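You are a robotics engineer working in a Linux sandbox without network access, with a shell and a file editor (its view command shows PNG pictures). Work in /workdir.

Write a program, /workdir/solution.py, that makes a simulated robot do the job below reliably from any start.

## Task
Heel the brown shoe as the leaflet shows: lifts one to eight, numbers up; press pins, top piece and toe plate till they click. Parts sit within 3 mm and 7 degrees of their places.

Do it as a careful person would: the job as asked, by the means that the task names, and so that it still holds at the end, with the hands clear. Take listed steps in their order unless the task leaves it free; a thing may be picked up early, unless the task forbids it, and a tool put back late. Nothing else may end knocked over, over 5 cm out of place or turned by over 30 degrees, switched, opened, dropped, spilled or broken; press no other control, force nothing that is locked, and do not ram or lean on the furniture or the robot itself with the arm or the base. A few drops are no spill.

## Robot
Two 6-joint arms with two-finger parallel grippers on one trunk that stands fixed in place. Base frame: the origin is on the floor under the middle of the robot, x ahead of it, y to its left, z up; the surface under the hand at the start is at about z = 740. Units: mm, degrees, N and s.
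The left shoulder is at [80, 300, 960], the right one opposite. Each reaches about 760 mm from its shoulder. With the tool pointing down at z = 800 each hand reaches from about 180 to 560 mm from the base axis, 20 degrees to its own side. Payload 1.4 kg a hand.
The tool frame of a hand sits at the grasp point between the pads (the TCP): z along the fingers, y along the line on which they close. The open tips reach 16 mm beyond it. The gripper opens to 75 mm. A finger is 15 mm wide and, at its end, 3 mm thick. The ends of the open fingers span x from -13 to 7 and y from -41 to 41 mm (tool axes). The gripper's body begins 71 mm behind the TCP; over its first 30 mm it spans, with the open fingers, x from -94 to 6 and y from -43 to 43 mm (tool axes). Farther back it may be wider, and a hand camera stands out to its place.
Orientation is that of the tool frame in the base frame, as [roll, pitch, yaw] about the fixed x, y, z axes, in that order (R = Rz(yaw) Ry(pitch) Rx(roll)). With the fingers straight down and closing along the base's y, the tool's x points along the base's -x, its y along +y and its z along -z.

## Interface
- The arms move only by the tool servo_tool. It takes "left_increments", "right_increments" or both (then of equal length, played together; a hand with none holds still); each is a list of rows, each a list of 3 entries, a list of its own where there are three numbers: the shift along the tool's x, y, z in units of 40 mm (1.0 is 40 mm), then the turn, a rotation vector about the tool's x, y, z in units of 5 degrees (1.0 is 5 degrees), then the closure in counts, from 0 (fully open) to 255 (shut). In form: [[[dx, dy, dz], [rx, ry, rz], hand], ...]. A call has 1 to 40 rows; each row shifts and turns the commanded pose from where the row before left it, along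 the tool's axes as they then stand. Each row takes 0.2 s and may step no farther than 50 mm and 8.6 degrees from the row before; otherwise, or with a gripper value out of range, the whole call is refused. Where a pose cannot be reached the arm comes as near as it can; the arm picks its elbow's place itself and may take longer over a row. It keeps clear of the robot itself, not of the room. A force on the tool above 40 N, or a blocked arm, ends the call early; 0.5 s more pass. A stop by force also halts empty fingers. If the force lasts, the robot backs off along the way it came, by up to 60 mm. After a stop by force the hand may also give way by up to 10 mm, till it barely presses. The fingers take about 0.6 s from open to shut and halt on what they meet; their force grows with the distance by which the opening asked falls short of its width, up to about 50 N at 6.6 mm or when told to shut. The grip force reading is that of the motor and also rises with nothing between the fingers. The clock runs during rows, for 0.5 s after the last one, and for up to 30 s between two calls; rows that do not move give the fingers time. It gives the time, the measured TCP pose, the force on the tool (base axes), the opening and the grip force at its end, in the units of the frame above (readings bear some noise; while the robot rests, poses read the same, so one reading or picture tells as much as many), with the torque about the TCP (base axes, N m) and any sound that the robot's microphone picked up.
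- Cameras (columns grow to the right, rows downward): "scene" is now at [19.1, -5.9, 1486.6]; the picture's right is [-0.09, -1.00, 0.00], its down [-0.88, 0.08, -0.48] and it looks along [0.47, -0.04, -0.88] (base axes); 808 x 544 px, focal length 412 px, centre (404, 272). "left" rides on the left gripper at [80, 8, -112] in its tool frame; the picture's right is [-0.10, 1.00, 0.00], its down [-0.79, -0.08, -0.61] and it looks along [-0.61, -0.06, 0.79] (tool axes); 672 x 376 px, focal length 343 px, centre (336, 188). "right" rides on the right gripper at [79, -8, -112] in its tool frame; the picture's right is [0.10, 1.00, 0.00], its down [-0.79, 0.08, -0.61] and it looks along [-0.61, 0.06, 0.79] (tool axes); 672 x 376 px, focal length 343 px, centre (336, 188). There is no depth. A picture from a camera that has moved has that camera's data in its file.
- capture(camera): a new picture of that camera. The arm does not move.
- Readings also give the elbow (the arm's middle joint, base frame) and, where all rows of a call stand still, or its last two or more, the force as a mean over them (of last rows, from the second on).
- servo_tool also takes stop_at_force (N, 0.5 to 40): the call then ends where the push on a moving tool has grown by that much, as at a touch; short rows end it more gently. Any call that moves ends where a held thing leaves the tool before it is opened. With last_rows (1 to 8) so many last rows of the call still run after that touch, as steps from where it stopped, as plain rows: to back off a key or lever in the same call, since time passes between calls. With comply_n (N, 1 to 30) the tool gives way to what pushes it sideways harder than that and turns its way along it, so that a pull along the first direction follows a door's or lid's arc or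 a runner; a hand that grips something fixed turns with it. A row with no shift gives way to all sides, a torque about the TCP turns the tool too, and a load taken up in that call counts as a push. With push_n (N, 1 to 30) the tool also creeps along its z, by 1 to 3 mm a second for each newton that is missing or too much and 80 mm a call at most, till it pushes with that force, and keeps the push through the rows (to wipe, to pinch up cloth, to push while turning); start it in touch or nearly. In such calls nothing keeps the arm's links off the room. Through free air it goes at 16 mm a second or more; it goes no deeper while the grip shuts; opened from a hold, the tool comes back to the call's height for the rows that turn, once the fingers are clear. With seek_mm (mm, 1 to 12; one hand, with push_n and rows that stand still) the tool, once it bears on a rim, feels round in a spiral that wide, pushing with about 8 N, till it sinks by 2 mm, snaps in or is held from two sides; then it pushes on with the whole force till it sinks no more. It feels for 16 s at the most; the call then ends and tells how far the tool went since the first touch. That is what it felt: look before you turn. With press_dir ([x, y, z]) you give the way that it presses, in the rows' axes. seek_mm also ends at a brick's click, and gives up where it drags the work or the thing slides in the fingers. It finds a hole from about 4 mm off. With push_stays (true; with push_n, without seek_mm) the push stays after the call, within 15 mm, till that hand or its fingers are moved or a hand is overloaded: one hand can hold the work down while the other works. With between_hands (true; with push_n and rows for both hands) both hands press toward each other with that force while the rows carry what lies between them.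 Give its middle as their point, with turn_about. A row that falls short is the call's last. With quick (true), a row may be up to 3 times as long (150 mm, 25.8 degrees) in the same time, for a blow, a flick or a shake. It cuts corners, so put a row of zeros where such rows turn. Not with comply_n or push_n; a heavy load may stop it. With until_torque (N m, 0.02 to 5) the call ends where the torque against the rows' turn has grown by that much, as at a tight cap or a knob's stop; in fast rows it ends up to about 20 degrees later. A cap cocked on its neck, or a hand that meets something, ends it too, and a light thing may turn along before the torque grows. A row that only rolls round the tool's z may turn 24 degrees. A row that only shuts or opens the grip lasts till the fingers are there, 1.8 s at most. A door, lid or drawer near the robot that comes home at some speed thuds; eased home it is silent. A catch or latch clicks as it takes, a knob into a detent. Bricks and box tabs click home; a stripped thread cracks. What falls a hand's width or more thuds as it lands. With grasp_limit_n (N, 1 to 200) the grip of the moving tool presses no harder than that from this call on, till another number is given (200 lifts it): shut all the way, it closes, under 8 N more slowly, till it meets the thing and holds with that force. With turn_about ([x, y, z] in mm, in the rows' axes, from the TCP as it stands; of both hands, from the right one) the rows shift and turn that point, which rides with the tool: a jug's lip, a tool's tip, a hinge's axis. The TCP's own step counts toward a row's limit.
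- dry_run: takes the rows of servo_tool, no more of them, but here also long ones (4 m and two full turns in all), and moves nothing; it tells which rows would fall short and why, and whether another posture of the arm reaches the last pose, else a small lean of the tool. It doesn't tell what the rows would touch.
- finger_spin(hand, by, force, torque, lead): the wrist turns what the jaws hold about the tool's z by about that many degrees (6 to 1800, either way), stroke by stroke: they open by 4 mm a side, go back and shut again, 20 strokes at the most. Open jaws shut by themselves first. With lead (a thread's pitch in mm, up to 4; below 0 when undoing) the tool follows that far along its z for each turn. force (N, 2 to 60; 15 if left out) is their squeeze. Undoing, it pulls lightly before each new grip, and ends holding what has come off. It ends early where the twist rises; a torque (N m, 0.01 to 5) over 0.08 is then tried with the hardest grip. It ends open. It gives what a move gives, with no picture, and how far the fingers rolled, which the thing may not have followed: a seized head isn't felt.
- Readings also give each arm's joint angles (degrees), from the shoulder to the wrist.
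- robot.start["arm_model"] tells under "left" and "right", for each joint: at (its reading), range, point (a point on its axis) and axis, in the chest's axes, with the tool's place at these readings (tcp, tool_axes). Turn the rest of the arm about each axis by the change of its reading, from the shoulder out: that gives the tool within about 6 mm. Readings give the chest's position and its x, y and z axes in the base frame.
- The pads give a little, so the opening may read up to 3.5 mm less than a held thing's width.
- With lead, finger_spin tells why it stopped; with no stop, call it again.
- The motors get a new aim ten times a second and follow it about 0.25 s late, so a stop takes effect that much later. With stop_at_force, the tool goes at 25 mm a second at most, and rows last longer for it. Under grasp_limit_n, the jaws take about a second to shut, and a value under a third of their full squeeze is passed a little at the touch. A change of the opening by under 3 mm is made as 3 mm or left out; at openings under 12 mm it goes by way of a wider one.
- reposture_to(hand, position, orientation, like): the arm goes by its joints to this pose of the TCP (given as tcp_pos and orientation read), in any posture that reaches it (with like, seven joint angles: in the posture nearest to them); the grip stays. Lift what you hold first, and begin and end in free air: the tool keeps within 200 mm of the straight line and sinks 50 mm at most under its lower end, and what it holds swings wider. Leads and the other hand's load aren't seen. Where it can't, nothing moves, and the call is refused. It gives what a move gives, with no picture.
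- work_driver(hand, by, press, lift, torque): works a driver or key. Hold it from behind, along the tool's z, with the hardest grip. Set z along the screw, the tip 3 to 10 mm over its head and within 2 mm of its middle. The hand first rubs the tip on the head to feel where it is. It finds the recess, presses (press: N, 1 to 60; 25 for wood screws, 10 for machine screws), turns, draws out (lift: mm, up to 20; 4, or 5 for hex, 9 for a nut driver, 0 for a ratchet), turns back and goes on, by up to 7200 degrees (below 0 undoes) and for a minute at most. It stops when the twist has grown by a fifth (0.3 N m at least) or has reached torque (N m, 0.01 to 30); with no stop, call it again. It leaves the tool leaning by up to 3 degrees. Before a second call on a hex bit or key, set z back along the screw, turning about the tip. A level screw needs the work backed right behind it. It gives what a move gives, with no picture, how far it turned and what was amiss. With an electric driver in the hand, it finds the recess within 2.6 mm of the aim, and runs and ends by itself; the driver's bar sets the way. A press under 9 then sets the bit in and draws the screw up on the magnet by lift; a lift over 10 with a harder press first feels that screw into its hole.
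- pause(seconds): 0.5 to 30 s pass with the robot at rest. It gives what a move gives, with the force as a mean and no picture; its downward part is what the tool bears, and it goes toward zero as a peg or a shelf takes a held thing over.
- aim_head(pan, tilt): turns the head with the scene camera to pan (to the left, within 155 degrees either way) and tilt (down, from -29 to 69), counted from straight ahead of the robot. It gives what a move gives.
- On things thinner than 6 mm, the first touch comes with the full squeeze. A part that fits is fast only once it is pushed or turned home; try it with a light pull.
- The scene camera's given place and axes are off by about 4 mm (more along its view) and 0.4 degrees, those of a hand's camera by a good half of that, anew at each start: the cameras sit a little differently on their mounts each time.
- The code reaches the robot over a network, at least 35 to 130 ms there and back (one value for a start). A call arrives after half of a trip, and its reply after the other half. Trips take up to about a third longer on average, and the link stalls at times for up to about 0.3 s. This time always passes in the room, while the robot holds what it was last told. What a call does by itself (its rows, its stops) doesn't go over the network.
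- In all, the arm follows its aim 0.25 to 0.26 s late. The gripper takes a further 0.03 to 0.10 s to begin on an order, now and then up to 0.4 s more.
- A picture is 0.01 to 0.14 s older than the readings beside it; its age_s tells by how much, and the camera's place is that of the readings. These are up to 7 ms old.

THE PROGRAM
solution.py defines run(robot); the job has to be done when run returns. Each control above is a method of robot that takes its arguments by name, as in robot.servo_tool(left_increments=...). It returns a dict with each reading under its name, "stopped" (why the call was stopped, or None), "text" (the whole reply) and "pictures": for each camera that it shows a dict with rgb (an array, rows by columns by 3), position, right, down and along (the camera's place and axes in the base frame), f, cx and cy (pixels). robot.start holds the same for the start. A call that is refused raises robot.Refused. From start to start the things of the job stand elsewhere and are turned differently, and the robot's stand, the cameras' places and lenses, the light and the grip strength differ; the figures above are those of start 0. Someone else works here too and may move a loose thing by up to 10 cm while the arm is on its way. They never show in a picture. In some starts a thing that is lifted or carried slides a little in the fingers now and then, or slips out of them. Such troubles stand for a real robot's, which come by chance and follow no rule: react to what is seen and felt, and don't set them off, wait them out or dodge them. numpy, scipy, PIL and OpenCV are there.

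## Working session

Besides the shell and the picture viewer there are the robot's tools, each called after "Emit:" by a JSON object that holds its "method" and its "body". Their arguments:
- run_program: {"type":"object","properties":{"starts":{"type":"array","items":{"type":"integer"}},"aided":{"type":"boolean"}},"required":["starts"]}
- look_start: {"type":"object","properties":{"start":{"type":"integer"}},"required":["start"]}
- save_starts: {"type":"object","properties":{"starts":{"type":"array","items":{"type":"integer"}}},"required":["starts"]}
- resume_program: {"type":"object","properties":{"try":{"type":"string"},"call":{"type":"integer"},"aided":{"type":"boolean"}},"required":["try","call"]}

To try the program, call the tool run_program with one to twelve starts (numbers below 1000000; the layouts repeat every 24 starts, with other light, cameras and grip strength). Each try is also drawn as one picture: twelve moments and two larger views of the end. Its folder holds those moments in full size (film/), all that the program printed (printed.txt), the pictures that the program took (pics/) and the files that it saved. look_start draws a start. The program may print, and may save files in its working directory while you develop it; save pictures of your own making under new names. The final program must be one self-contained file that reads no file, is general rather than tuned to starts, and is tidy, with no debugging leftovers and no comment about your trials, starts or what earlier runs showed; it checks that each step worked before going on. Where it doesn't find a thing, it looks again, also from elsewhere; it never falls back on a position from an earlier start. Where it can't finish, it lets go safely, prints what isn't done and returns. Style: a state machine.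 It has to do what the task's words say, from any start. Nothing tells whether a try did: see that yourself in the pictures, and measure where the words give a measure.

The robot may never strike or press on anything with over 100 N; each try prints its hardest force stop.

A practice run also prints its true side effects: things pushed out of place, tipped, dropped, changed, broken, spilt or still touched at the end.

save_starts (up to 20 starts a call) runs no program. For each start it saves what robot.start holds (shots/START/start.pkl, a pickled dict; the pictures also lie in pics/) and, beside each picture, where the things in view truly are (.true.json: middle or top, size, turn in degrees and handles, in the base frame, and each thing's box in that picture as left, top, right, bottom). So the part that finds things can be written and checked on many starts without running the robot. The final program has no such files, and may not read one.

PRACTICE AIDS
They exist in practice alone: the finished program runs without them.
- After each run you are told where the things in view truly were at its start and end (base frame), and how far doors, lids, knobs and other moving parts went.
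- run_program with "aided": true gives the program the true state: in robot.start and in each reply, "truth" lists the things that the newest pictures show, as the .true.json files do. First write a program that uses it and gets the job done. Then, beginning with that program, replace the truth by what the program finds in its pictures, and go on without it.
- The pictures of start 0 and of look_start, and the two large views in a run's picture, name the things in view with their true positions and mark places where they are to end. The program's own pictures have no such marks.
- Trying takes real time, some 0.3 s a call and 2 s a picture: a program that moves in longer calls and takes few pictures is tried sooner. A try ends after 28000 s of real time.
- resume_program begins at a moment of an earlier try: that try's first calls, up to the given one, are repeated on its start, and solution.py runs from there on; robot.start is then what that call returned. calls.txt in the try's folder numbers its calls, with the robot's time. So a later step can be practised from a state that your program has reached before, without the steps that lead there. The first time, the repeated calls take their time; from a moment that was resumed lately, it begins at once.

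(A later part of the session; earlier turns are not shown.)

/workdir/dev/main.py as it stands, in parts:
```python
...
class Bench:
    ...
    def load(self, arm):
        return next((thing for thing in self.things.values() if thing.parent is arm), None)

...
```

Emit:
{"method": "run_program", "body": {"starts": [168,169,177,179,181,183,184,185,186,188,190,191]}}

```text
start 168: the program ran to its end; ended at 557 s after 362 calls; force stops 0; side effects: none; picture: runs/040_start168/film.png
truly, at the start (base frame, mm): number one heel lift middle [540.0, 305.0, 760.0], turned -90.0 degrees; number two heel lift middle [425.0, -281.0, 760.0], turned -90.0 degrees; number three heel lift middle [425.0, 197.0, 760.0], turned -90.0 degrees; number four heel lift middle [540.0, -389.0, 760.0], turned -90.0 degrees; number five heel lift middle [540.0, 195.0, 760.0], turned -90.0 degrees; number six heel lift middle [425.0, 298.0, 760.0], turned -90.0 degrees; number seven heel lift middle [425.0, -393.0, 760.0], turned -90.0 degrees; number eight heel lift middle [540.0, -289.0, 760.0], turned -90.0 degrees; heel pin middle [345.0, -110.0, 775.0], turned -90.0 degrees; rubber top piece middle [345.0, 30.0, 762.0], turned -90.0 degrees; toe plate middle [344.0, -197.0, 757.0], turned -90.0 degrees; brown lasted shoe middle [500.0, -75.0, 828.0], turned -90.0 degrees; heel building board middle [455.0, -45.0, 752.0], turned -90.0 degrees; blue sock middle [706.0, -469.0, 743.0], its own corners (two of the hem, then the upper outer ends) [[647.0, -611.0, 745.0], [777.0, -479.0, 744.0], [722.0, -305.0, 745.0], [664.0, -327.0, 748.0]], the middle of its top edge [693.0, -489.0, 743.0], 100% lying open; red flannel middle [719.0, 506.0, 758.0], its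 own corners [[663.0, 558.0, 741.0], [694.0, 451.0, 741.0], [825.0, 431.0, 741.0], [774.0, 617.0, 741.0]], 35% lying open; yellow duster middle [783.0, 309.0, 756.0], its own corners [[884.0, 357.0, 741.0], [858.0, 244.0, 741.0], [793.0, 209.0, 771.0], [671.0, 314.0, 741.0]], 36% lying open
truly, at the end (base frame, mm): number one heel lift middle [501.0, 28.0, 874.0], turned -92.0 degrees; number two heel lift middle [501.0, 27.0, 879.0], turned -92.0 degrees; number three heel lift middle [501.0, 26.0, 883.0], turned -91.0 degrees; number four heel lift middle [501.0, 24.0, 887.0], turned -91.0 degrees; number five heel lift middle [501.0, 23.0, 892.0], turned -91.0 degrees; number six heel lift middle [500.0, 22.0, 896.0], turned -91.0 degrees; number seven heel lift middle [500.0, 21.0, 901.0], turned -91.0 degrees; number eight heel lift middle [501.0, 20.0, 905.0], turned -91.0 degrees; rubber top piece middle [500.0, 18.0, 913.0], turned -91.0 degrees; toe plate middle [503.0, -201.0, 908.0], turned -90.0 degrees; brown lasted shoe middle [500.0, -75.0, 828.0], turned -90.0 degrees; heel building board middle [455.0, -45.0, 752.0], turned -90.0 degrees

start 169: the program ran to its end; ended at 645 s after 400 calls; force stops 0; side effects: none; picture: runs/040_start169/film.png
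truly, at the start (base frame, mm): number one heel lift middle [490.0, 405.0, 760.0], turned -90.0 degrees; number two heel lift middle [375.0, -181.0, 760.0], turned -90.0 degrees; number three heel lift middle [375.0, 297.0, 760.0], turned -90.0 degrees; number four heel lift middle [490.0, -289.0, 760.0], turned -90.0 degrees; number five heel lift middle [490.0, 295.0, 760.0], turned -90.0 degrees; number six heel lift middle [375.0, 398.0, 760.0], turned -90.0 degrees; number seven heel lift middle [375.0, -293.0, 760.0], turned -90.0 degrees; number eight heel lift middle [490.0, -189.0, 760.0], turned -90.0 degrees; rubber top piece middle [295.0, 130.0, 762.0], turned -90.0 degrees; toe plate middle [294.0, -97.0, 757.0], turned -90.0 degrees; brown lasted shoe middle [450.0, 25.0, 828.0], turned -90.0 degrees; heel building board middle [405.0, 55.0, 752.0], turned -90.0 degrees; blue sock middle [656.0, -369.0, 743.0], its own corners (two of the hem, then the upper outer ends) [[597.0, -511.0, 745.0], [727.0, -379.0, 744.0], [672.0, -205.0, 745.0], [614.0, -227.0, 748.0]], the middle of its top edge [643.0, -389.0, 743.0], 100% lying open; yellow duster middle [733.0, 409.0, 756.0], its own corners [[834.0, 457.0, 741.0], [808.0, 344.0, 741.0], [743.0, 309.0, 771.0], [621.0, 414.0, 741.0]], 36% lying open; right-foot sandal sole middle [505.0, 260.0, 524.0], turned 90.0 degrees; blue sock middle [761.0, -369.0, 743.0], its own corners (two of the hem, then the upper outer ends) [[702.0, -512.0, 744.0], [832.0, -379.0, 744.0], [777.0, -205.0, 745.0], [719.0, -227.0, 748.0]], the middle of its top edge [748.0, -389.0, 743.0], 100% lying open
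truly, at the end (base frame, mm): number one heel lift middle [451.0, 127.0, 874.0], turned -90.0 degrees; number two heel lift middle [450.0, 126.0, 879.0], turned -90.0 degrees; number three heel lift middle [450.0, 125.0, 883.0], turned -90.0 degrees; number four heel lift middle [450.0, 124.0, 887.0], turned -90.0 degrees; number five heel lift middle [450.0, 123.0, 892.0], turned -90.0 degrees; number six heel lift middle [450.0, 121.0, 896.0], turned -90.0 degrees; number seven heel lift middle [450.0, 121.0, 901.0], turned -90.0 degrees; number eight heel lift middle [450.0, 119.0, 905.0], turned -91.0 degrees; rubber top piece middle [450.0, 118.0, 913.0], turned -91.0 degrees; toe plate middle [453.0, -101.0, 908.0], turned -90.0 degrees; brown lasted shoe middle [450.0, 25.0, 828.0], turned -90.0 degrees; heel building board middle [405.0, 55.0, 752.0], turned -90.0 degrees

start 177: the program ran to its end; ended at 635 s after 411 calls; force stops 0; side effects: none; picture: runs/040_start177/film.png
truly, at the start (base frame, mm): number one heel lift middle [540.0, 405.0, 760.0], turned -90.0 degrees; number two heel lift middle [425.0, -181.0, 760.0], turned -90.0 degrees; number three heel lift middle [425.0, 297.0, 760.0], turned -90.0 degrees; number four heel lift middle [540.0, -289.0, 760.0], turned -90.0 degrees; number five heel lift middle [540.0, 295.0, 760.0], turned -90.0 degrees; number six heel lift middle [425.0, 398.0, 760.0], turned -90.0 degrees; number seven heel lift middle [425.0, -293.0, 760.0], turned -90.0 degrees; number eight heel lift middle [540.0, -189.0, 760.0], turned -90.0 degrees; rubber top piece middle [345.0, 130.0, 762.0], turned -90.0 degrees; toe plate middle [344.0, -97.0, 757.0], turned -90.0 degrees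; green box left lid wing middle [482.0, 308.0, 621.0], turned to 0.0 degrees (shut 90.0, open 0.0); heel building board middle [455.0, 55.0, 752.0], turned -90.0 degrees; brown lasted shoe middle [500.0, 25.0, 828.0], turned -90.0 degrees; blue sock middle [706.0, -369.0, 743.0], its own corners (two of the hem, then the upper outer ends) [[647.0, -511.0, 745.0], [777.0, -379.0, 744.0], [722.0, -205.0, 745.0], [664.0, -227.0, 748.0]], the middle of its top edge [693.0, -389.0, 743.0], 100% lying open; left-foot cork footbed middle [555.0, -282.0, 514.0], turned 90.0 degrees; right-foot sandal sole middle [555.0, 260.0, 524.0], turned 90.0 degrees
truly, at the end (base frame, mm): number one heel lift middle [501.0, 128.0, 874.0], turned -91.0 degrees; number two heel lift middle [500.0, 127.0, 879.0], turned -91.0 degrees; number three heel lift middle [500.0, 126.0, 883.0], turned -91.0 degrees; number four heel lift middle [500.0, 124.0, 887.0], turned -90.0 degrees; number five heel lift middle [500.0, 123.0, 892.0], turned -89.0 degrees; number six heel lift middle [500.0, 121.0, 896.0], turned -89.0 degrees; number seven heel lift middle [500.0, 120.0, 901.0], turned -89.0 degrees; number eight heel lift middle [500.0, 120.0, 905.0], turned -89.0 degrees; rubber top piece middle [500.0, 118.0, 913.0], turned -90.0 degrees; toe plate middle [503.0, -101.0, 908.0], turned -90.0 degrees; brown lasted shoe middle [500.0, 25.0, 828.0], turned -90.0 degrees; heel building board middle [455.0, 55.0, 752.0], turned -90.0 degrees; green box left lid wing middle [482.0, 308.0, 621.0], turned to 0.0 degrees (shut 90.0, open 0.0); yellow right-foot shoe last middle [90.0, -648.0, 1074.0], turned 99.0 degrees
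truly, parts that move: green box left lid wing turns from 90 (shut) to 0 (open) degrees: 0 at the start, 0 to 0 on the way, 0 at the end

start 179: the program ran to its end; ended at 669 s after 406 calls; force stops 0; side effects: none; picture: runs/040_start179/film.png
truly, at the start (base frame, mm): number one heel lift middle [540.0, 455.0, 760.0], turned -90.0 degrees; number two heel lift middle [425.0, -131.0, 760.0], turned -90.0 degrees; number three heel lift middle [425.0, 347.0, 760.0], turned -90.0 degrees; number four heel lift middle [540.0, -239.0, 760.0], turned -90.0 degrees; number five heel lift middle [540.0, 345.0, 760.0], turned -90.0 degrees; number six heel lift middle [425.0, 448.0, 760.0], turned -90.0 degrees; number seven heel lift middle [425.0, -243.0, 760.0], turned -90.0 degrees; number eight heel lift middle [540.0, -139.0, 760.0], turned -90.0 degrees; rubber top piece middle [345.0, 180.0, 762.0], turned -90.0 degrees; toe plate middle [344.0, -47.0, 757.0], turned -90.0 degrees; brown lasted shoe middle [500.0, 75.0, 828.0], turned -90.0 degrees; heel building board middle [455.0, 105.0, 752.0], turned -90.0 degrees; green box left lid wing middle [482.0, 358.0, 621.0], turned to 0.0 degrees (shut 90.0, open 0.0); blue sock middle [706.0, -319.0, 743.0], its own corners (two of the hem, then the upper outer ends) [[647.0, -461.0, 745.0], [777.0, -329.0, 744.0], [722.0, -155.0, 745.0], [664.0, -177.0, 748.0]], the middle of its top edge [693.0, -339.0, 743.0], 100% lying open; right-foot sandal sole middle [555.0, 310.0, 524.0], turned 90.0 degrees; left-foot cork footbed middle [555.0, -232.0, 514.0], turned 90.0 degrees
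truly, at the end (base frame, mm): number one heel lift middle [500.0, 178.0, 874.0], turned -90.0 degrees; number two heel lift middle [500.0, 177.0, 879.0], turned -90.0 degrees; number three heel lift middle [500.0, 175.0, 883.0], turned -90.0 degrees; number four heel lift middle [500.0, 175.0, 887.0], turned -90.0 degrees; number five heel lift middle [500.0, 173.0, 892.0], turned -90.0 degrees; number six heel lift middle [500.0, 172.0, 896.0], turned -90.0 degrees; number seven heel lift middle [500.0, 170.0, 901.0], turned -90.0 degrees; number eight heel lift middle [500.0, 169.0, 905.0], turned -90.0 degrees; rubber top piece middle [500.0, 168.0, 913.0], turned -91.0 degrees; toe plate middle [503.0, -51.0, 908.0], turned -90.0 degrees; brown lasted shoe middle [500.0, 75.0, 828.0], turned -90.0 degrees; heel building board middle [455.0, 105.0, 752.0], turned -90.0 degrees; green box left lid wing middle [482.0, 358.0, 621.0], turned to 0.0 degrees (shut 90.0, open 0.0)
truly, parts that move: green box left lid wing turns from 90 (shut) to 0 (open) degrees: 0 at the start, 0 to 0 on the way, 0 at the end

start 181: the program ran to its end; ended at 531 s after 358 calls; force stops 0; side effects: none; picture: runs/040_start181/film.png
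truly, at the start (base frame, mm): number one heel lift middle [540.0, 355.0, 760.0], turned -90.0 degrees; number two heel lift middle [425.0, -231.0, 760.0], turned -90.0 degrees; number three heel lift middle [425.0, 247.0, 760.0], turned -90.0 degrees; number four heel lift middle [540.0, -339.0, 760.0], turned -90.0 degrees; number five heel lift middle [540.0, 245.0, 760.0], turned -90.0 degrees; number six heel lift middle [425.0, 348.0, 760.0], turned -90.0 degrees; number seven heel lift middle [425.0, -343.0, 760.0], turned -90.0 degrees; number eight heel lift middle [540.0, -239.0, 760.0], turned -90.0 degrees; rubber top piece middle [345.0, 80.0, 762.0], turned -90.0 degrees; toe plate middle [344.0, -147.0, 757.0], turned -90.0 degrees; brown lasted shoe middle [500.0, -25.0, 828.0], turned -90.0 degrees; heel building board middle [455.0, 5.0, 752.0], turned -90.0 degrees; blue sock middle [706.0, -419.0, 743.0], its own corners (two of the hem, then the upper outer ends) [[647.0, -561.0, 745.0], [777.0, -429.0, 744.0], [722.0, -255.0, 745.0], [664.0, -277.0, 748.0]], the middle of its top edge [693.0, -439.0, 743.0], 100% lying open; right-foot cork footbed middle [555.0, 342.0, 514.0], turned 90.0 degrees; right-foot sandal sole middle [555.0, 210.0, 524.0], turned 90.0 degrees; yellow duster middle [783.0, 359.0, 756.0], its own corners [[884.0, 407.0, 741.0], [858.0, 294.0, 741.0], [793.0, 259.0, 771.0], [671.0, 364.0, 741.0]], 36% lying open
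truly, at the end (base frame, mm): number one heel lift middle [500.0, 78.0, 874.0], turned -90.0 degrees; number two heel lift middle [500.0, 77.0, 879.0], turned -91.0 degrees; number three heel lift middle [501.0, 76.0, 883.0], turned -92.0 degrees; number four heel lift middle [501.0, 75.0, 887.0], turned -91.0 degrees; number five heel lift middle [501.0, 73.0, 892.0], turned -91.0 degrees; number six heel lift middle [501.0, 72.0, 896.0], turned -91.0 degrees; number seven heel lift middle [501.0, 71.0, 901.0], turned -91.0 degrees; number eight heel lift middle [501.0, 70.0, 905.0], turned -91.0 degrees; rubber top piece middle [500.0, 68.0, 913.0], turned -91.0 degrees; toe plate middle [503.0, -151.0, 908.0], turned -90.0 degrees; brown lasted shoe middle [500.0, -25.0, 828.0], turned -90.0 degrees; heel building board middle [455.0, 5.0, 752.0], turned -90.0 degrees; yellow right-foot shoe last middle [90.0, -698.0, 1074.0], turned 99.0 degrees

start 183: the program ran to its end; ended at 874 s after 518 calls; force stops 0; side effects: none; picture: runs/040_start183/film.png
truly, at the start (base frame, mm): number one heel lift middle [590.0, 405.0, 760.0], turned -90.0 degrees; number two heel lift middle [475.0, -181.0, 760.0], turned -90.0 degrees; number three heel lift middle [475.0, 297.0, 760.0], turned -90.0 degrees; number four heel lift middle [590.0, -289.0, 760.0], turned -90.0 degrees; number five heel lift middle [590.0, 295.0, 760.0], turned -90.0 degrees; number six heel lift middle [475.0, 398.0, 760.0], turned -90.0 degrees; number seven heel lift middle [475.0, -293.0, 760.0], turned -90.0 degrees; number eight heel lift middle [590.0, -189.0, 760.0], turned -90.0 degrees; rubber top piece middle [395.0, 130.0, 762.0], turned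 -90.0 degrees; toe plate middle [394.0, -97.0, 757.0], turned -90.0 degrees; heel building board middle [505.0, 55.0, 752.0], turned -90.0 degrees; brown lasted shoe middle [550.0, 25.0, 828.0], turned -90.0 degrees; blue sock middle [756.0, -369.0, 743.0], its own corners (two of the hem, then the upper outer ends) [[697.0, -511.0, 745.0], [827.0, -379.0, 744.0], [772.0, -205.0, 745.0], [714.0, -227.0, 748.0]], the middle of its top edge [743.0, -389.0, 743.0], 100% lying open; box lid middle [310.0, -648.0, 668.0], turned -90.0 degrees; left-foot cork footbed middle [605.0, -282.0, 514.0], turned 90.0 degrees; right-foot sandal sole middle [605.0, 260.0, 524.0], turned 90.0 degrees
truly, at the end (base frame, mm): number one heel lift middle [550.0, 128.0, 874.0], turned -90.0 degrees; number two heel lift middle [550.0, 127.0, 879.0], turned -90.0 degrees; number three heel lift middle [550.0, 125.0, 883.0], turned -90.0 degrees; number four heel lift middle [551.0, 125.0, 887.0], turned -91.0 degrees; number five heel lift middle [551.0, 123.0, 892.0], turned -91.0 degrees; number six heel lift middle [550.0, 122.0, 896.0], turned -91.0 degrees; number seven heel lift middle [550.0, 121.0, 901.0], turned -91.0 degrees; number eight heel lift middle [550.0, 120.0, 905.0], turned -91.0 degrees; rubber top piece middle [550.0, 118.0, 913.0], turned -92.0 degrees; toe plate middle [553.0, -101.0, 908.0], turned -90.0 degrees; brown lasted shoe middle [550.0, 25.0, 828.0], turned -90.0 degrees; heel building board middle [505.0, 55.0, 752.0], turned -90.0 degrees

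start 184: the program ran to its end; ended at 772 s after 474 calls; force stops 0; side effects: none; picture: runs/040_start184/film.png
truly, at the start (base frame, mm): number one heel lift middle [590.0, 405.0, 760.0], turned -90.0 degrees; number two heel lift middle [475.0, -181.0, 760.0], turned -90.0 degrees; number three heel lift middle [475.0, 297.0, 760.0], turned -90.0 degrees; number four heel lift middle [590.0, -289.0, 760.0], turned -90.0 degrees; number five heel lift middle [590.0, 295.0, 760.0], turned -90.0 degrees; number six heel lift middle [475.0, 398.0, 760.0], turned -90.0 degrees; number seven heel lift middle [475.0, -293.0, 760.0], turned -90.0 degrees; number eight heel lift middle [590.0, -189.0, 760.0], turned -90.0 degrees; rubber top piece middle [395.0, 130.0, 762.0], turned -90.0 degrees; toe plate middle [394.0, -97.0, 757.0], turned -90.0 degrees; green box left lid wing middle [532.0, 308.0, 621.0], turned to 0.0 degrees (shut 90.0, open 0.0); heel building board middle [505.0, 55.0, 752.0], turned -90.0 degrees; brown lasted shoe middle [550.0, 25.0, 828.0], turned -90.0 degrees; blue sock middle [756.0, -369.0, 743.0], its own corners (two of the hem, then the upper outer ends) [[697.0, -511.0, 745.0], [827.0, -379.0, 744.0], [772.0, -205.0, 745.0], [714.0, -227.0, 748.0]], the middle of its top edge [743.0, -389.0, 743.0], 100% lying open; box lid middle [310.0, -648.0, 668.0], turned -90.0 degrees; left-foot cork footbed middle [605.0, -282.0, 514.0], turned 90.0 degrees
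truly, at the end (base frame, mm): number one heel lift middle [551.0, 128.0, 874.0], turned -90.0 degrees; number two heel lift middle [551.0, 126.0, 879.0], turned -90.0 degrees; number three heel lift middle [550.0, 126.0, 883.0], turned -91.0 degrees; number four heel lift middle [550.0, 125.0, 887.0], turned -91.0 degrees; number five heel lift middle [551.0, 123.0, 892.0], turned -90.0 degrees; number six heel lift middle [551.0, 122.0, 896.0], turned -90.0 degrees; number seven heel lift middle [551.0, 121.0, 901.0], turned -90.0 degrees; number eight heel lift middle [551.0, 120.0, 905.0], turned -90.0 degrees; rubber top piece middle [550.0, 118.0, 913.0], turned -90.0 degrees; toe plate middle [553.0, -101.0, 908.0], turned -90.0 degrees; brown lasted shoe middle [550.0, 25.0, 828.0], turned -90.0 degrees; heel building board middle [505.0, 55.0, 752.0], turned -90.0 degrees; green box left lid wing middle [532.0, 308.0, 621.0], turned to 0.0 degrees (shut 90.0, open 0.0)
truly, parts that move: green box left lid wing turns from 90 (shut) to 0 (open) degrees: 0 at the start, 0 to 0 on the way, 0 at the end

start 185: the program ran to its end; ended at 695 s after 417 calls; force stops 0; side effects: none; picture: runs/040_start185/film.png
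truly, at the start (base frame, mm): number one heel lift middle [590.0, 355.0, 760.0], turned -90.0 degrees; number two heel lift middle [475.0, -231.0, 760.0], turned -90.0 degrees; number three heel lift middle [475.0, 247.0, 760.0], turned -90.0 degrees; number four heel lift middle [590.0, -339.0, 760.0], turned -90.0 degrees; number five heel lift middle [590.0, 245.0, 760.0], turned -90.0 degrees; number six heel lift middle [475.0, 348.0, 760.0], turned -90.0 degrees; number seven heel lift middle [475.0, -343.0, 760.0], turned -90.0 degrees; number eight heel lift middle [590.0, -239.0, 760.0], turned -90.0 degrees; rubber top piece middle [395.0, 80.0, 762.0], turned -90.0 degrees; toe plate middle [394.0, -147.0, 757.0], turned -90.0 degrees; brown lasted shoe middle [550.0, -25.0, 828.0], turned -90.0 degrees; heel building board middle [505.0, 5.0, 752.0], turned -90.0 degrees; blue sock middle [756.0, -419.0, 743.0], its own corners (two of the hem, then the upper outer ends) [[697.0, -561.0, 745.0], [827.0, -429.0, 744.0], [772.0, -255.0, 745.0], [714.0, -277.0, 748.0]], the middle of its top edge [743.0, -439.0, 743.0], 100% lying open
truly, at the end (base frame, mm): number one heel lift middle [551.0, 78.0, 874.0], turned -91.0 degrees; number two heel lift middle [551.0, 77.0, 879.0], turned -92.0 degrees; number three heel lift middle [551.0, 76.0, 883.0], turned -92.0 degrees; number four heel lift middle [550.0, 75.0, 887.0], turned -91.0 degrees; number five heel lift middle [550.0, 73.0, 892.0], turned -90.0 degrees; number six heel lift middle [550.0, 72.0, 896.0], turned -90.0 degrees; number seven heel lift middle [550.0, 71.0, 901.0], turned -90.0 degrees; number eight heel lift middle [550.0, 70.0, 905.0], turned -91.0 degrees; rubber top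 piece middle [550.0, 68.0, 913.0], turned -92.0 degrees; toe plate middle [553.0, -151.0, 908.0], turned -90.0 degrees; brown lasted shoe middle [550.0, -25.0, 828.0], turned -90.0 degrees; heel building board middle [505.0, 5.0, 752.0], turned -90.0 degrees

start 186: the program ran to its end; ended at 612 s after 389 calls; force stops 0; side effects: none; picture: runs/040_start186/film.png
truly, at the start (base frame, mm): number one heel lift middle [490.0, 405.0, 760.0], turned -90.0 degrees; number two heel lift middle [375.0, -181.0, 760.0], turned -90.0 degrees; number three heel lift middle [375.0, 297.0, 760.0], turned -90.0 degrees; number four heel lift middle [490.0, -289.0, 760.0], turned -90.0 degrees; number five heel lift middle [490.0, 295.0, 760.0], turned -90.0 degrees; number six heel lift middle [375.0, 398.0, 760.0], turned -90.0 degrees; number seven heel lift middle [375.0, -293.0, 760.0], turned -90.0 degrees; number eight heel lift middle [490.0, -189.0, 760.0], turned -90.0 degrees; rubber top piece middle [295.0, 130.0, 762.0], turned -90.0 degrees; toe plate middle [294.0, -97.0, 757.0], turned -90.0 degrees; brown lasted shoe middle [450.0, 25.0, 828.0], turned -90.0 degrees; heel building board middle [405.0, 55.0, 752.0], turned -90.0 degrees; blue sock middle [656.0, -369.0, 743.0], its own corners (two of the hem, then the upper outer ends) [[597.0, -511.0, 745.0], [727.0, -379.0, 744.0], [672.0, -205.0, 745.0], [614.0, -227.0, 748.0]], the middle of its top edge [643.0, -389.0, 743.0], 100% lying open; yellow duster middle [733.0, 409.0, 756.0], its own corners [[834.0, 457.0, 741.0], [808.0, 344.0, 741.0], [743.0, 309.0, 771.0], [621.0, 414.0, 741.0]], 36% lying open; blue sock middle [761.0, -369.0, 743.0], its own corners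 (two of the hem, then the upper outer ends) [[702.0, -512.0, 744.0], [832.0, -379.0, 744.0], [777.0, -205.0, 745.0], [719.0, -227.0, 748.0]], the middle of its top edge [748.0, -389.0, 743.0], 100% lying open; heel leaflet middle [718.0, 59.0, 873.0], turned -92.0 degrees
truly, at the end (base frame, mm): number one heel lift middle [451.0, 127.0, 874.0], turned -90.0 degrees; number two heel lift middle [450.0, 127.0, 879.0], turned -90.0 degrees; number three heel lift middle [450.0, 125.0, 883.0], turned -90.0 degrees; number four heel lift middle [450.0, 124.0, 887.0], turned -90.0 degrees; number five heel lift middle [450.0, 123.0, 892.0], turned -90.0 degrees; number six heel lift middle [450.0, 122.0, 896.0], turned -90.0 degrees; number seven heel lift middle [450.0, 121.0, 901.0], turned -91.0 degrees; number eight heel lift middle [451.0, 120.0, 905.0], turned -91.0 degrees; rubber top piece middle [450.0, 118.0, 913.0], turned -91.0 degrees; toe plate middle [453.0, -101.0, 908.0], turned -90.0 degrees; brown lasted shoe middle [450.0, 25.0, 828.0], turned -90.0 degrees; heel building board middle [405.0, 55.0, 752.0], turned -90.0 degrees

start 188: the program ran to its end; ended at 726 s after 428 calls; force stops 0; side effects: none; picture: runs/040_start188/film.png
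truly, at the start (base frame, mm): number one heel lift middle [590.0, 355.0, 760.0], turned -90.0 degrees; number two heel lift middle [475.0, -231.0, 760.0], turned -90.0 degrees; number three heel lift middle [475.0, 247.0, 760.0], turned -90.0 degrees; number four heel lift middle [590.0, -339.0, 760.0], turned -90.0 degrees; number five heel lift middle [590.0, 245.0, 760.0], turned -90.0 degrees; number six heel lift middle [475.0, 348.0, 760.0], turned -90.0 degrees; number seven heel lift middle [475.0, -343.0, 760.0], turned -90.0 degrees; number eight heel lift middle [590.0, -239.0, 760.0], turned -90.0 degrees; heel pin middle [395.0, -60.0, 775.0], turned -90.0 degrees; rubber top piece middle [395.0, 80.0, 762.0], turned -90.0 degrees; toe plate middle [394.0, -147.0, 757.0], turned -90.0 degrees; brown lasted shoe middle [550.0, -25.0, 828.0], turned -90.0 degrees; heel building board middle [505.0, 5.0, 752.0], turned -90.0 degrees; blue sock middle [756.0, -419.0, 743.0], its own corners (two of the hem, then the upper outer ends) [[697.0, -561.0, 745.0], [827.0, -429.0, 744.0], [772.0, -255.0, 745.0], [714.0, -277.0, 748.0]], the middle of its top edge [743.0, -439.0, 743.0], 100% lying open
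truly, at the end (base frame, mm): number one heel lift middle [550.0, 78.0, 874.0], turned -89.0 degrees; number two heel lift middle [551.0, 77.0, 879.0], turned -90.0 degrees; number three heel lift middle [550.0, 76.0, 883.0], turned -91.0 degrees; number four heel lift middle [551.0, 75.0, 887.0], turned -90.0 degrees; number five heel lift middle [550.0, 73.0, 892.0], turned -90.0 degrees; number six heel lift middle [550.0, 72.0, 896.0], turned -90.0 degrees; number seven heel lift middle [551.0, 71.0, 901.0], turned -90.0 degrees; number eight heel lift middle [551.0, 70.0, 905.0], turned -90.0 degrees; rubber top piece middle [550.0, 68.0, 913.0], turned -91.0 degrees; toe plate middle [553.0, -151.0, 908.0], turned -90.0 degrees; brown lasted shoe middle [550.0, -25.0, 828.0], turned -90.0 degrees; heel building board middle [505.0, 5.0, 752.0], turned -90.0 degrees

start 190: the program ran to its end; ended at 559 s after 362 calls; force stops 0; side effects: none; picture: runs/040_start190/film.png
truly, at the start (base frame, mm): number one heel lift middle [540.0, 255.0, 760.0], turned -90.0 degrees; number two heel lift middle [425.0, -331.0, 760.0], turned -90.0 degrees; number three heel lift middle [425.0, 147.0, 760.0], turned -90.0 degrees; number four heel lift middle [540.0, -439.0, 760.0], turned -90.0 degrees; number five heel lift middle [540.0, 145.0, 760.0], turned -90.0 degrees; number six heel lift middle [425.0, 248.0, 760.0], turned -90.0 degrees; number seven heel lift middle [425.0, -443.0, 760.0], turned -90.0 degrees; number eight heel lift middle [540.0, -339.0, 760.0], turned -90.0 degrees; heel pin middle [345.0, -115.0, 775.0], turned -90.0 degrees; heel pin middle [345.0, -160.0, 775.0], turned -90.0 degrees; rubber top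 piece middle [345.0, -20.0, 762.0], turned -90.0 degrees; toe plate middle [344.0, -247.0, 757.0], turned -90.0 degrees; brown lasted shoe middle [500.0, -125.0, 828.0], turned -90.0 degrees; heel building board middle [455.0, -95.0, 752.0], turned -90.0 degrees; red flannel middle [719.0, 456.0, 758.0], its own corners [[663.0, 508.0, 741.0], [694.0, 401.0, 741.0], [825.0, 381.0, 741.0], [774.0, 567.0, 741.0]], 35% lying open; heel leaflet middle [761.0, -132.0, 873.0], turned -95.0 degrees
truly, at the end (base frame, mm): number one heel lift middle [501.0, -22.0, 874.0], turned -91.0 degrees; number two heel lift middle [500.0, -23.0, 879.0], turned -91.0 degrees; number three heel lift middle [501.0, -24.0, 883.0], turned -90.0 degrees; number four heel lift middle [501.0, -25.0, 887.0], turned -91.0 degrees; number five heel lift middle [500.0, -27.0, 892.0], turned -90.0 degrees; number six heel lift middle [501.0, -28.0, 896.0], turned -90.0 degrees; number seven heel lift middle [501.0, -29.0, 901.0], turned -90.0 degrees; number eight heel lift middle [501.0, -30.0, 905.0], turned -90.0 degrees; heel pin middle [500.0, -45.0, 887.0], turned -92.0 degrees; heel pin middle [500.0, -23.0, 887.0], turned -80.0 degrees; rubber top piece middle [500.0, -32.0, 913.0], turned -91.0 degrees; toe plate middle [503.0, -251.0, 908.0], turned -90.0 degrees; brown lasted shoe middle [500.0, -125.0, 828.0], turned -90.0 degrees; heel building board middle [455.0, -95.0, 752.0], turned -90.0 degrees

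start 191: the program ran to its end; ended at 532 s after 350 calls; force stops 0; side effects: none; picture: runs/040_start191/film.png
truly, at the start (base frame, mm): number one heel lift middle [540.0, 255.0, 760.0], turned -90.0 degrees; number two heel lift middle [425.0, -331.0, 760.0], turned -90.0 degrees; number three heel lift middle [425.0, 147.0, 760.0], turned -90.0 degrees; number four heel lift middle [540.0, -439.0, 760.0], turned -90.0 degrees; number five heel lift middle [540.0, 145.0, 760.0], turned -90.0 degrees; number six heel lift middle [425.0, 248.0, 760.0], turned -90.0 degrees; number seven heel lift middle [425.0, -443.0, 760.0], turned -90.0 degrees; number eight heel lift middle [540.0, -339.0, 760.0], turned -90.0 degrees; heel pin middle [345.0, -115.0, 775.0], turned -90.0 degrees; heel pin middle [345.0, -160.0, 775.0], turned -90.0 degrees; rubber top piece middle [345.0, -20.0, 762.0], turned -90.0 degrees; toe plate middle [344.0, -247.0, 757.0], turned -90.0 degrees; brown lasted shoe middle [500.0, -125.0, 828.0], turned -90.0 degrees; heel building board middle [455.0, -95.0, 752.0], turned -90.0 degrees; red flannel middle [719.0, 456.0, 758.0], its own corners [[663.0, 508.0, 741.0], [694.0, 401.0, 741.0], [825.0, 381.0, 741.0], [774.0, 567.0, 741.0]], 35% lying open; heel leaflet middle [750.0, -130.0, 873.0], turned -95.0 degrees
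truly, at the end (base frame, mm): number one heel lift middle [500.0, -22.0, 874.0], turned -90.0 degrees; number two heel lift middle [500.0, -23.0, 879.0], turned -90.0 degrees; number three heel lift middle [500.0, -24.0, 883.0], turned -90.0 degrees; number four heel lift middle [500.0, -26.0, 887.0], turned -90.0 degrees; number five heel lift middle [500.0, -27.0, 892.0], turned -90.0 degrees; number six heel lift middle [500.0, -28.0, 896.0], turned -90.0 degrees; number seven heel lift middle [500.0, -29.0, 901.0], turned -90.0 degrees; number eight heel lift middle [501.0, -31.0, 905.0], turned -90.0 degrees; heel pin middle [500.0, -45.0, 887.0], turned -91.0 degrees; heel pin middle [500.0, -23.0, 887.0], turned -81.0 degrees; rubber top piece middle [500.0, -32.0, 913.0], turned -91.0 degrees; toe plate middle [503.0, -251.0, 908.0], turned -90.0 degrees; brown lasted shoe middle [500.0, -125.0, 828.0], turned -90.0 degrees; heel building board middle [455.0, -95.0, 752.0], turned -90.0 degrees
```

```bash
cd /workdir; head -5 runs/040_start183/calls.txt | cut -c1-250; for r in runs/040_*; do echo "$r printed=$(wc -c < $r/printed.txt) snaps=$(grep -ciE 'snap|click' $r/calls.txt) thud=$(grep -ci thud $r/calls.txt) stop=$(grep -ciE 'stop|left the' $r/calls.txt) pics=$(ls $r/pics | grep -c png)"; done; cmp solution.py runs/040_start183/solution.py && echo same; ls runs/040_start183/pics | tail -3; ls runs/040_start183/film
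```

```text
1 2.5 s servo_tool
2 5.9 s servo_tool
3 7.3 s servo_tool
4 8.9 s servo_tool
5 9.1 s capture
runs/040_start168 printed=0 snaps=0 thud=0 stop=0 pics=118
runs/040_start169 printed=0 snaps=0 thud=0 stop=0 pics=120
runs/040_start177 printed=0 snaps=0 thud=0 stop=0 pics=130
runs/040_start179 printed=0 snaps=0 thud=0 stop=0 pics=126
runs/040_start181 printed=0 snaps=0 thud=0 stop=0 pics=116
runs/040_start183 printed=0 snaps=0 thud=0 stop=0 pics=159
runs/040_start184 printed=0 snaps=0 thud=0 stop=0 pics=138
runs/040_start185 printed=0 snaps=0 thud=0 stop=0 pics=125
runs/040_start186 printed=0 snaps=0 thud=0 stop=0 pics=117
runs/040_start188 printed=0 snaps=0 thud=0 stop=0 pics=128
runs/040_start190 printed=0 snaps=0 thud=0 stop=0 pics=117
runs/040_start191 printed=0 snaps=0 thud=0 stop=0 pics=109
same
558_right.png
570_right.json
570_right.png
00_0s.png
01_35s.png
02_64s.png
03_104s.png
04_146s.png
05_209s.png
06_264s.png
07_375s.png
08_521s.png
09_684s.png
10_762s.png
11_874s.png
```

View /workdir/runs/040_start183/film.png

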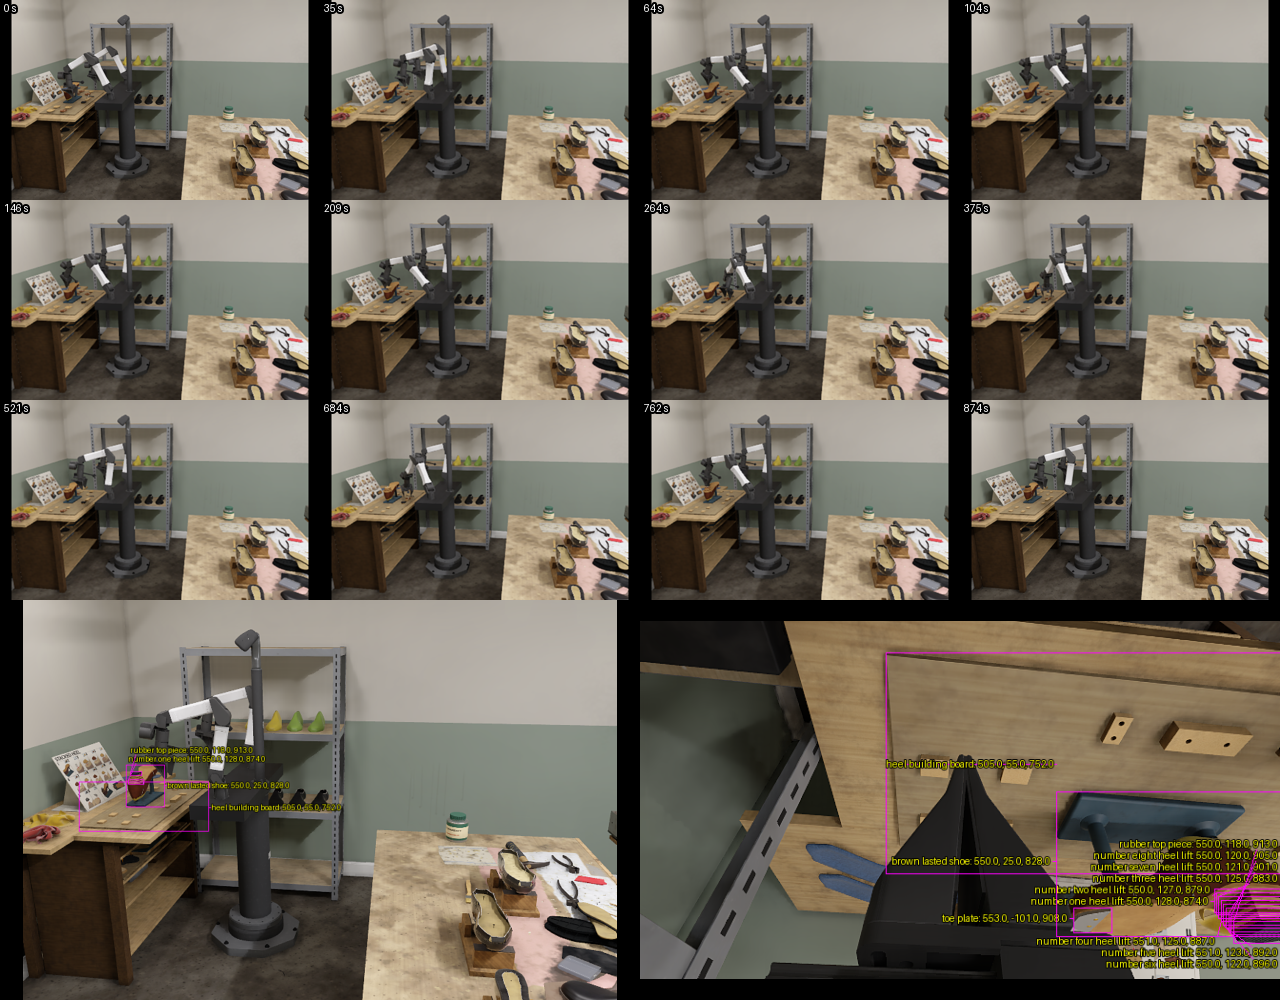

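```bash
cd /workdir; python - <<'EOF'
import cv2,glob,numpy as np,os
def sheet(files,labels,cols,w,out,crop=None):
    I=[]
    for f,l in zip(files,labels):
        im=cv2.imread(f); im=im[crop] if crop else im
        im=cv2.resize(im,(w,w*im.shape[0]//im.shape[1]),interpolation=cv2.INTER_AREA); cv2.putText(im,l,(1,11),0,.38,(0,255,255),1); I.append(im)
    while len(I)%cols: I.append(I[0]*0)
    cv2.imwrite(out,np.vstack([np.hstack(I[i:i+cols]) for i in range(0,len(I),cols)]))
R=sorted(glob.glob('runs/040_*'))
sheet([sorted(glob.glob(r+'/pics/*.png'))[-1] for r in R],[r[-3:] for r in R],4,340,'v/ends.png',np.s_[:290])
F=sorted(glob.glob('runs/040_start183/pics/*.png'))[9:]
sheet(F,[os.path.basename(f)[:3] for f in F],15,104,'v/s183.png',np.s_[10:270,190:480])
EOF
```

```text
(no output)
```

View /workdir/v/ends.png

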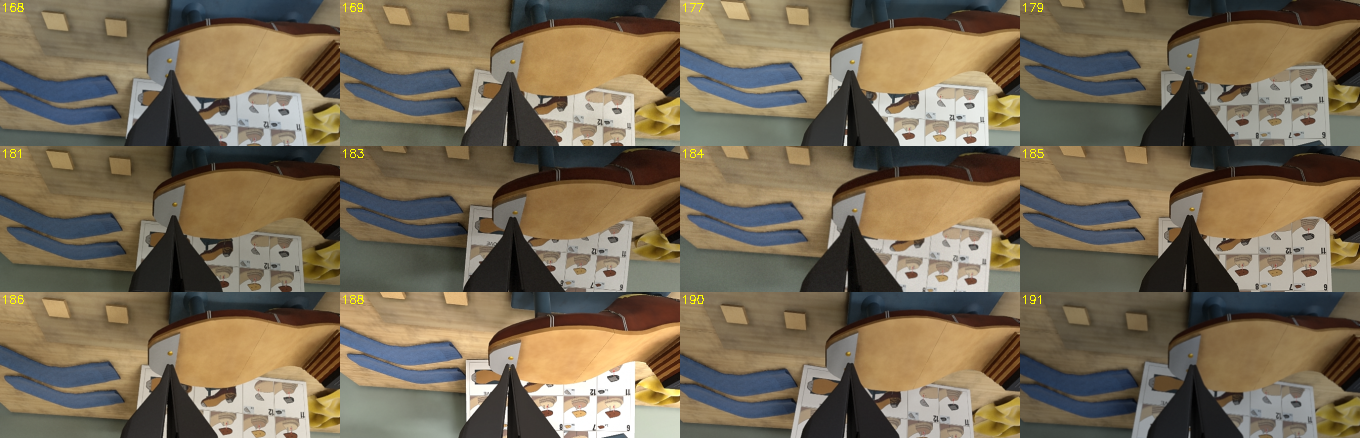

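View /workdir/v/s183.png

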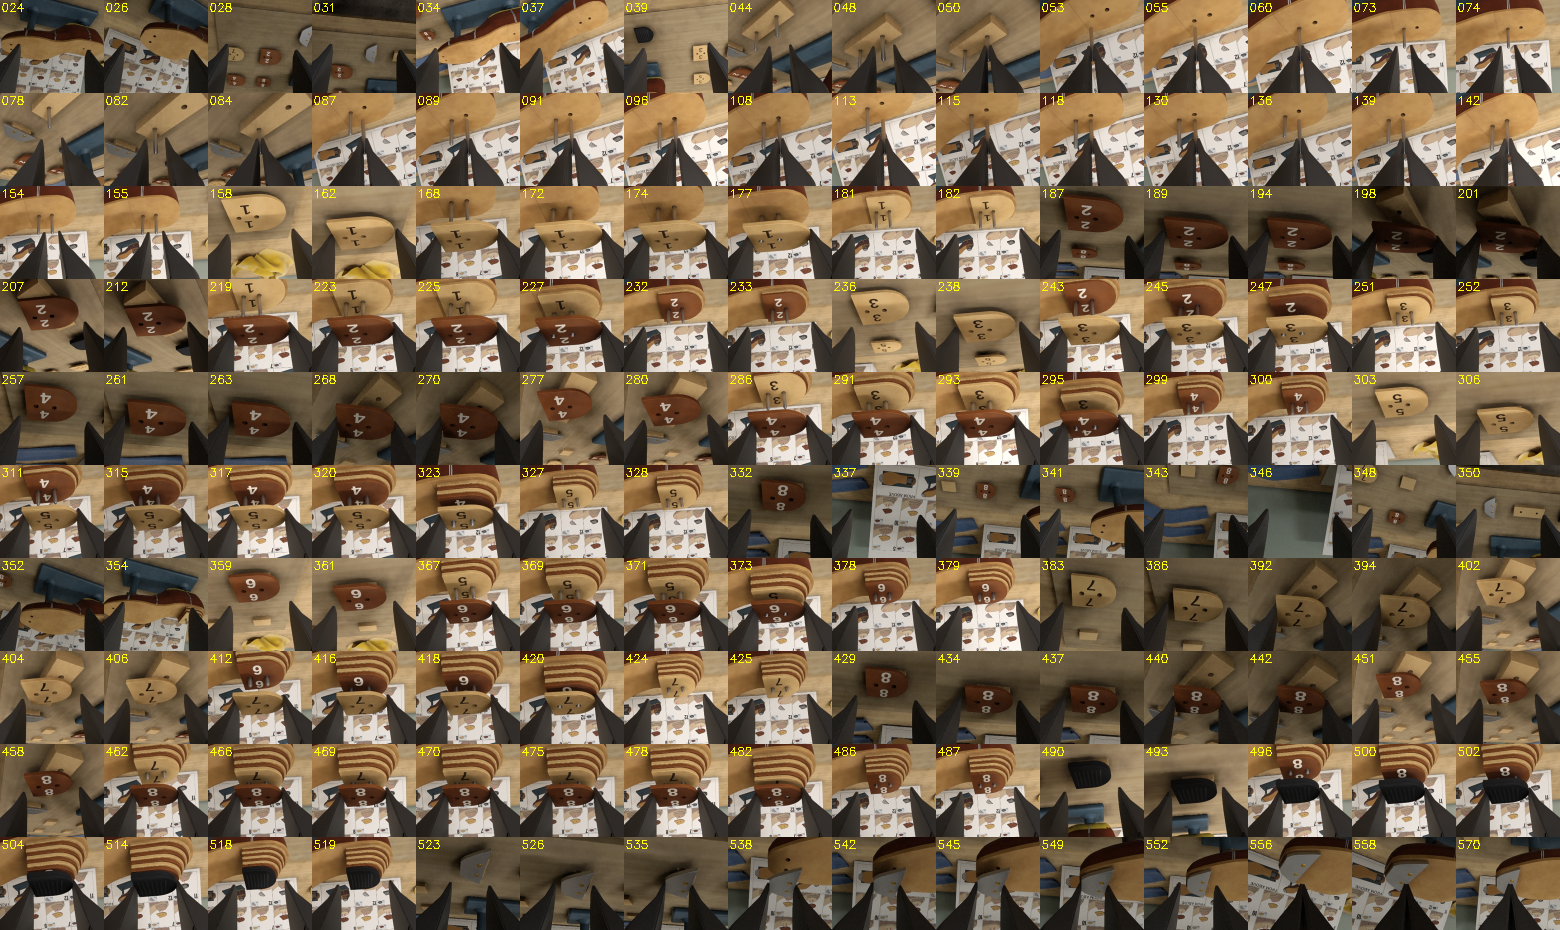

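```bash
cd /workdir; python - <<'EOF'
import glob,json,os,numpy as np
for r in sorted(glob.glob('runs/040_*')):
    P=[]
    for f in sorted(glob.glob(r+'/pics/*.json')):
        if 'scene' in f: continue
        d=json.load(open(f)); P.append((os.path.basename(f)[:5],np.array(d['position']),np.array(d['along'])))
    first=next(i for i,p in enumerate(P) if i>2 and p[1][2]<990)
    toe=P[-1][1]+205*P[-1][2]
    odd=[]
    for n,c,a in P[first:]:
        if c[2]>1020:
            s=c+205*a
            if not (abs(s[0]-toe[0])<70 and min(abs(s[1]-toe[1]),abs(s[1]-toe[1]-210))<45): odd.append(n)
    # heights of the high views: searches look from 960 or 980 at the fingertips
    print(r[-3:],'views off the shoe:',odd,'highest camera',[(n,int(c[2])) for n,c,a in sorted(P[first:],key=lambda p:-p[1][2])[:2]])
EOF
```

```text
168 views off the shoe: [] highest camera [('387_r', 1059), ('406_r', 1056)]
169 views off the shoe: [] highest camera [('093_l', 1068), ('094_l', 1068)]
177 views off the shoe: [] highest camera [('090_l', 1060), ('089_l', 1060)]
179 views off the shoe: [] highest camera [('091_l', 1066), ('092_l', 1066)]
181 views off the shoe: [] highest camera [('385_r', 1058), ('401_r', 1055)]
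183 views off the shoe: ['337_r', '339_r', '343_r', '348_r', '350_r', '352_r', '354_r'] highest camera [('354_r', 1106), ('352_r', 1086)]
184 views off the shoe: [] highest camera [('525_r', 1035), ('125_l', 1034)]
185 views off the shoe: [] highest camera [('465_r', 1035), ('447_r', 1034)]
186 views off the shoe: [] highest camera [('096_l', 1065), ('097_l', 1065)]
188 views off the shoe: [] highest camera [('476_r', 1028), ('284_l', 1027)]
190 views off the shoe: [] highest camera [('388_r', 1063), ('406_r', 1058)]
191 views off the shoe: [] highest camera [('375_r', 1062), ('393_r', 1058)]
```

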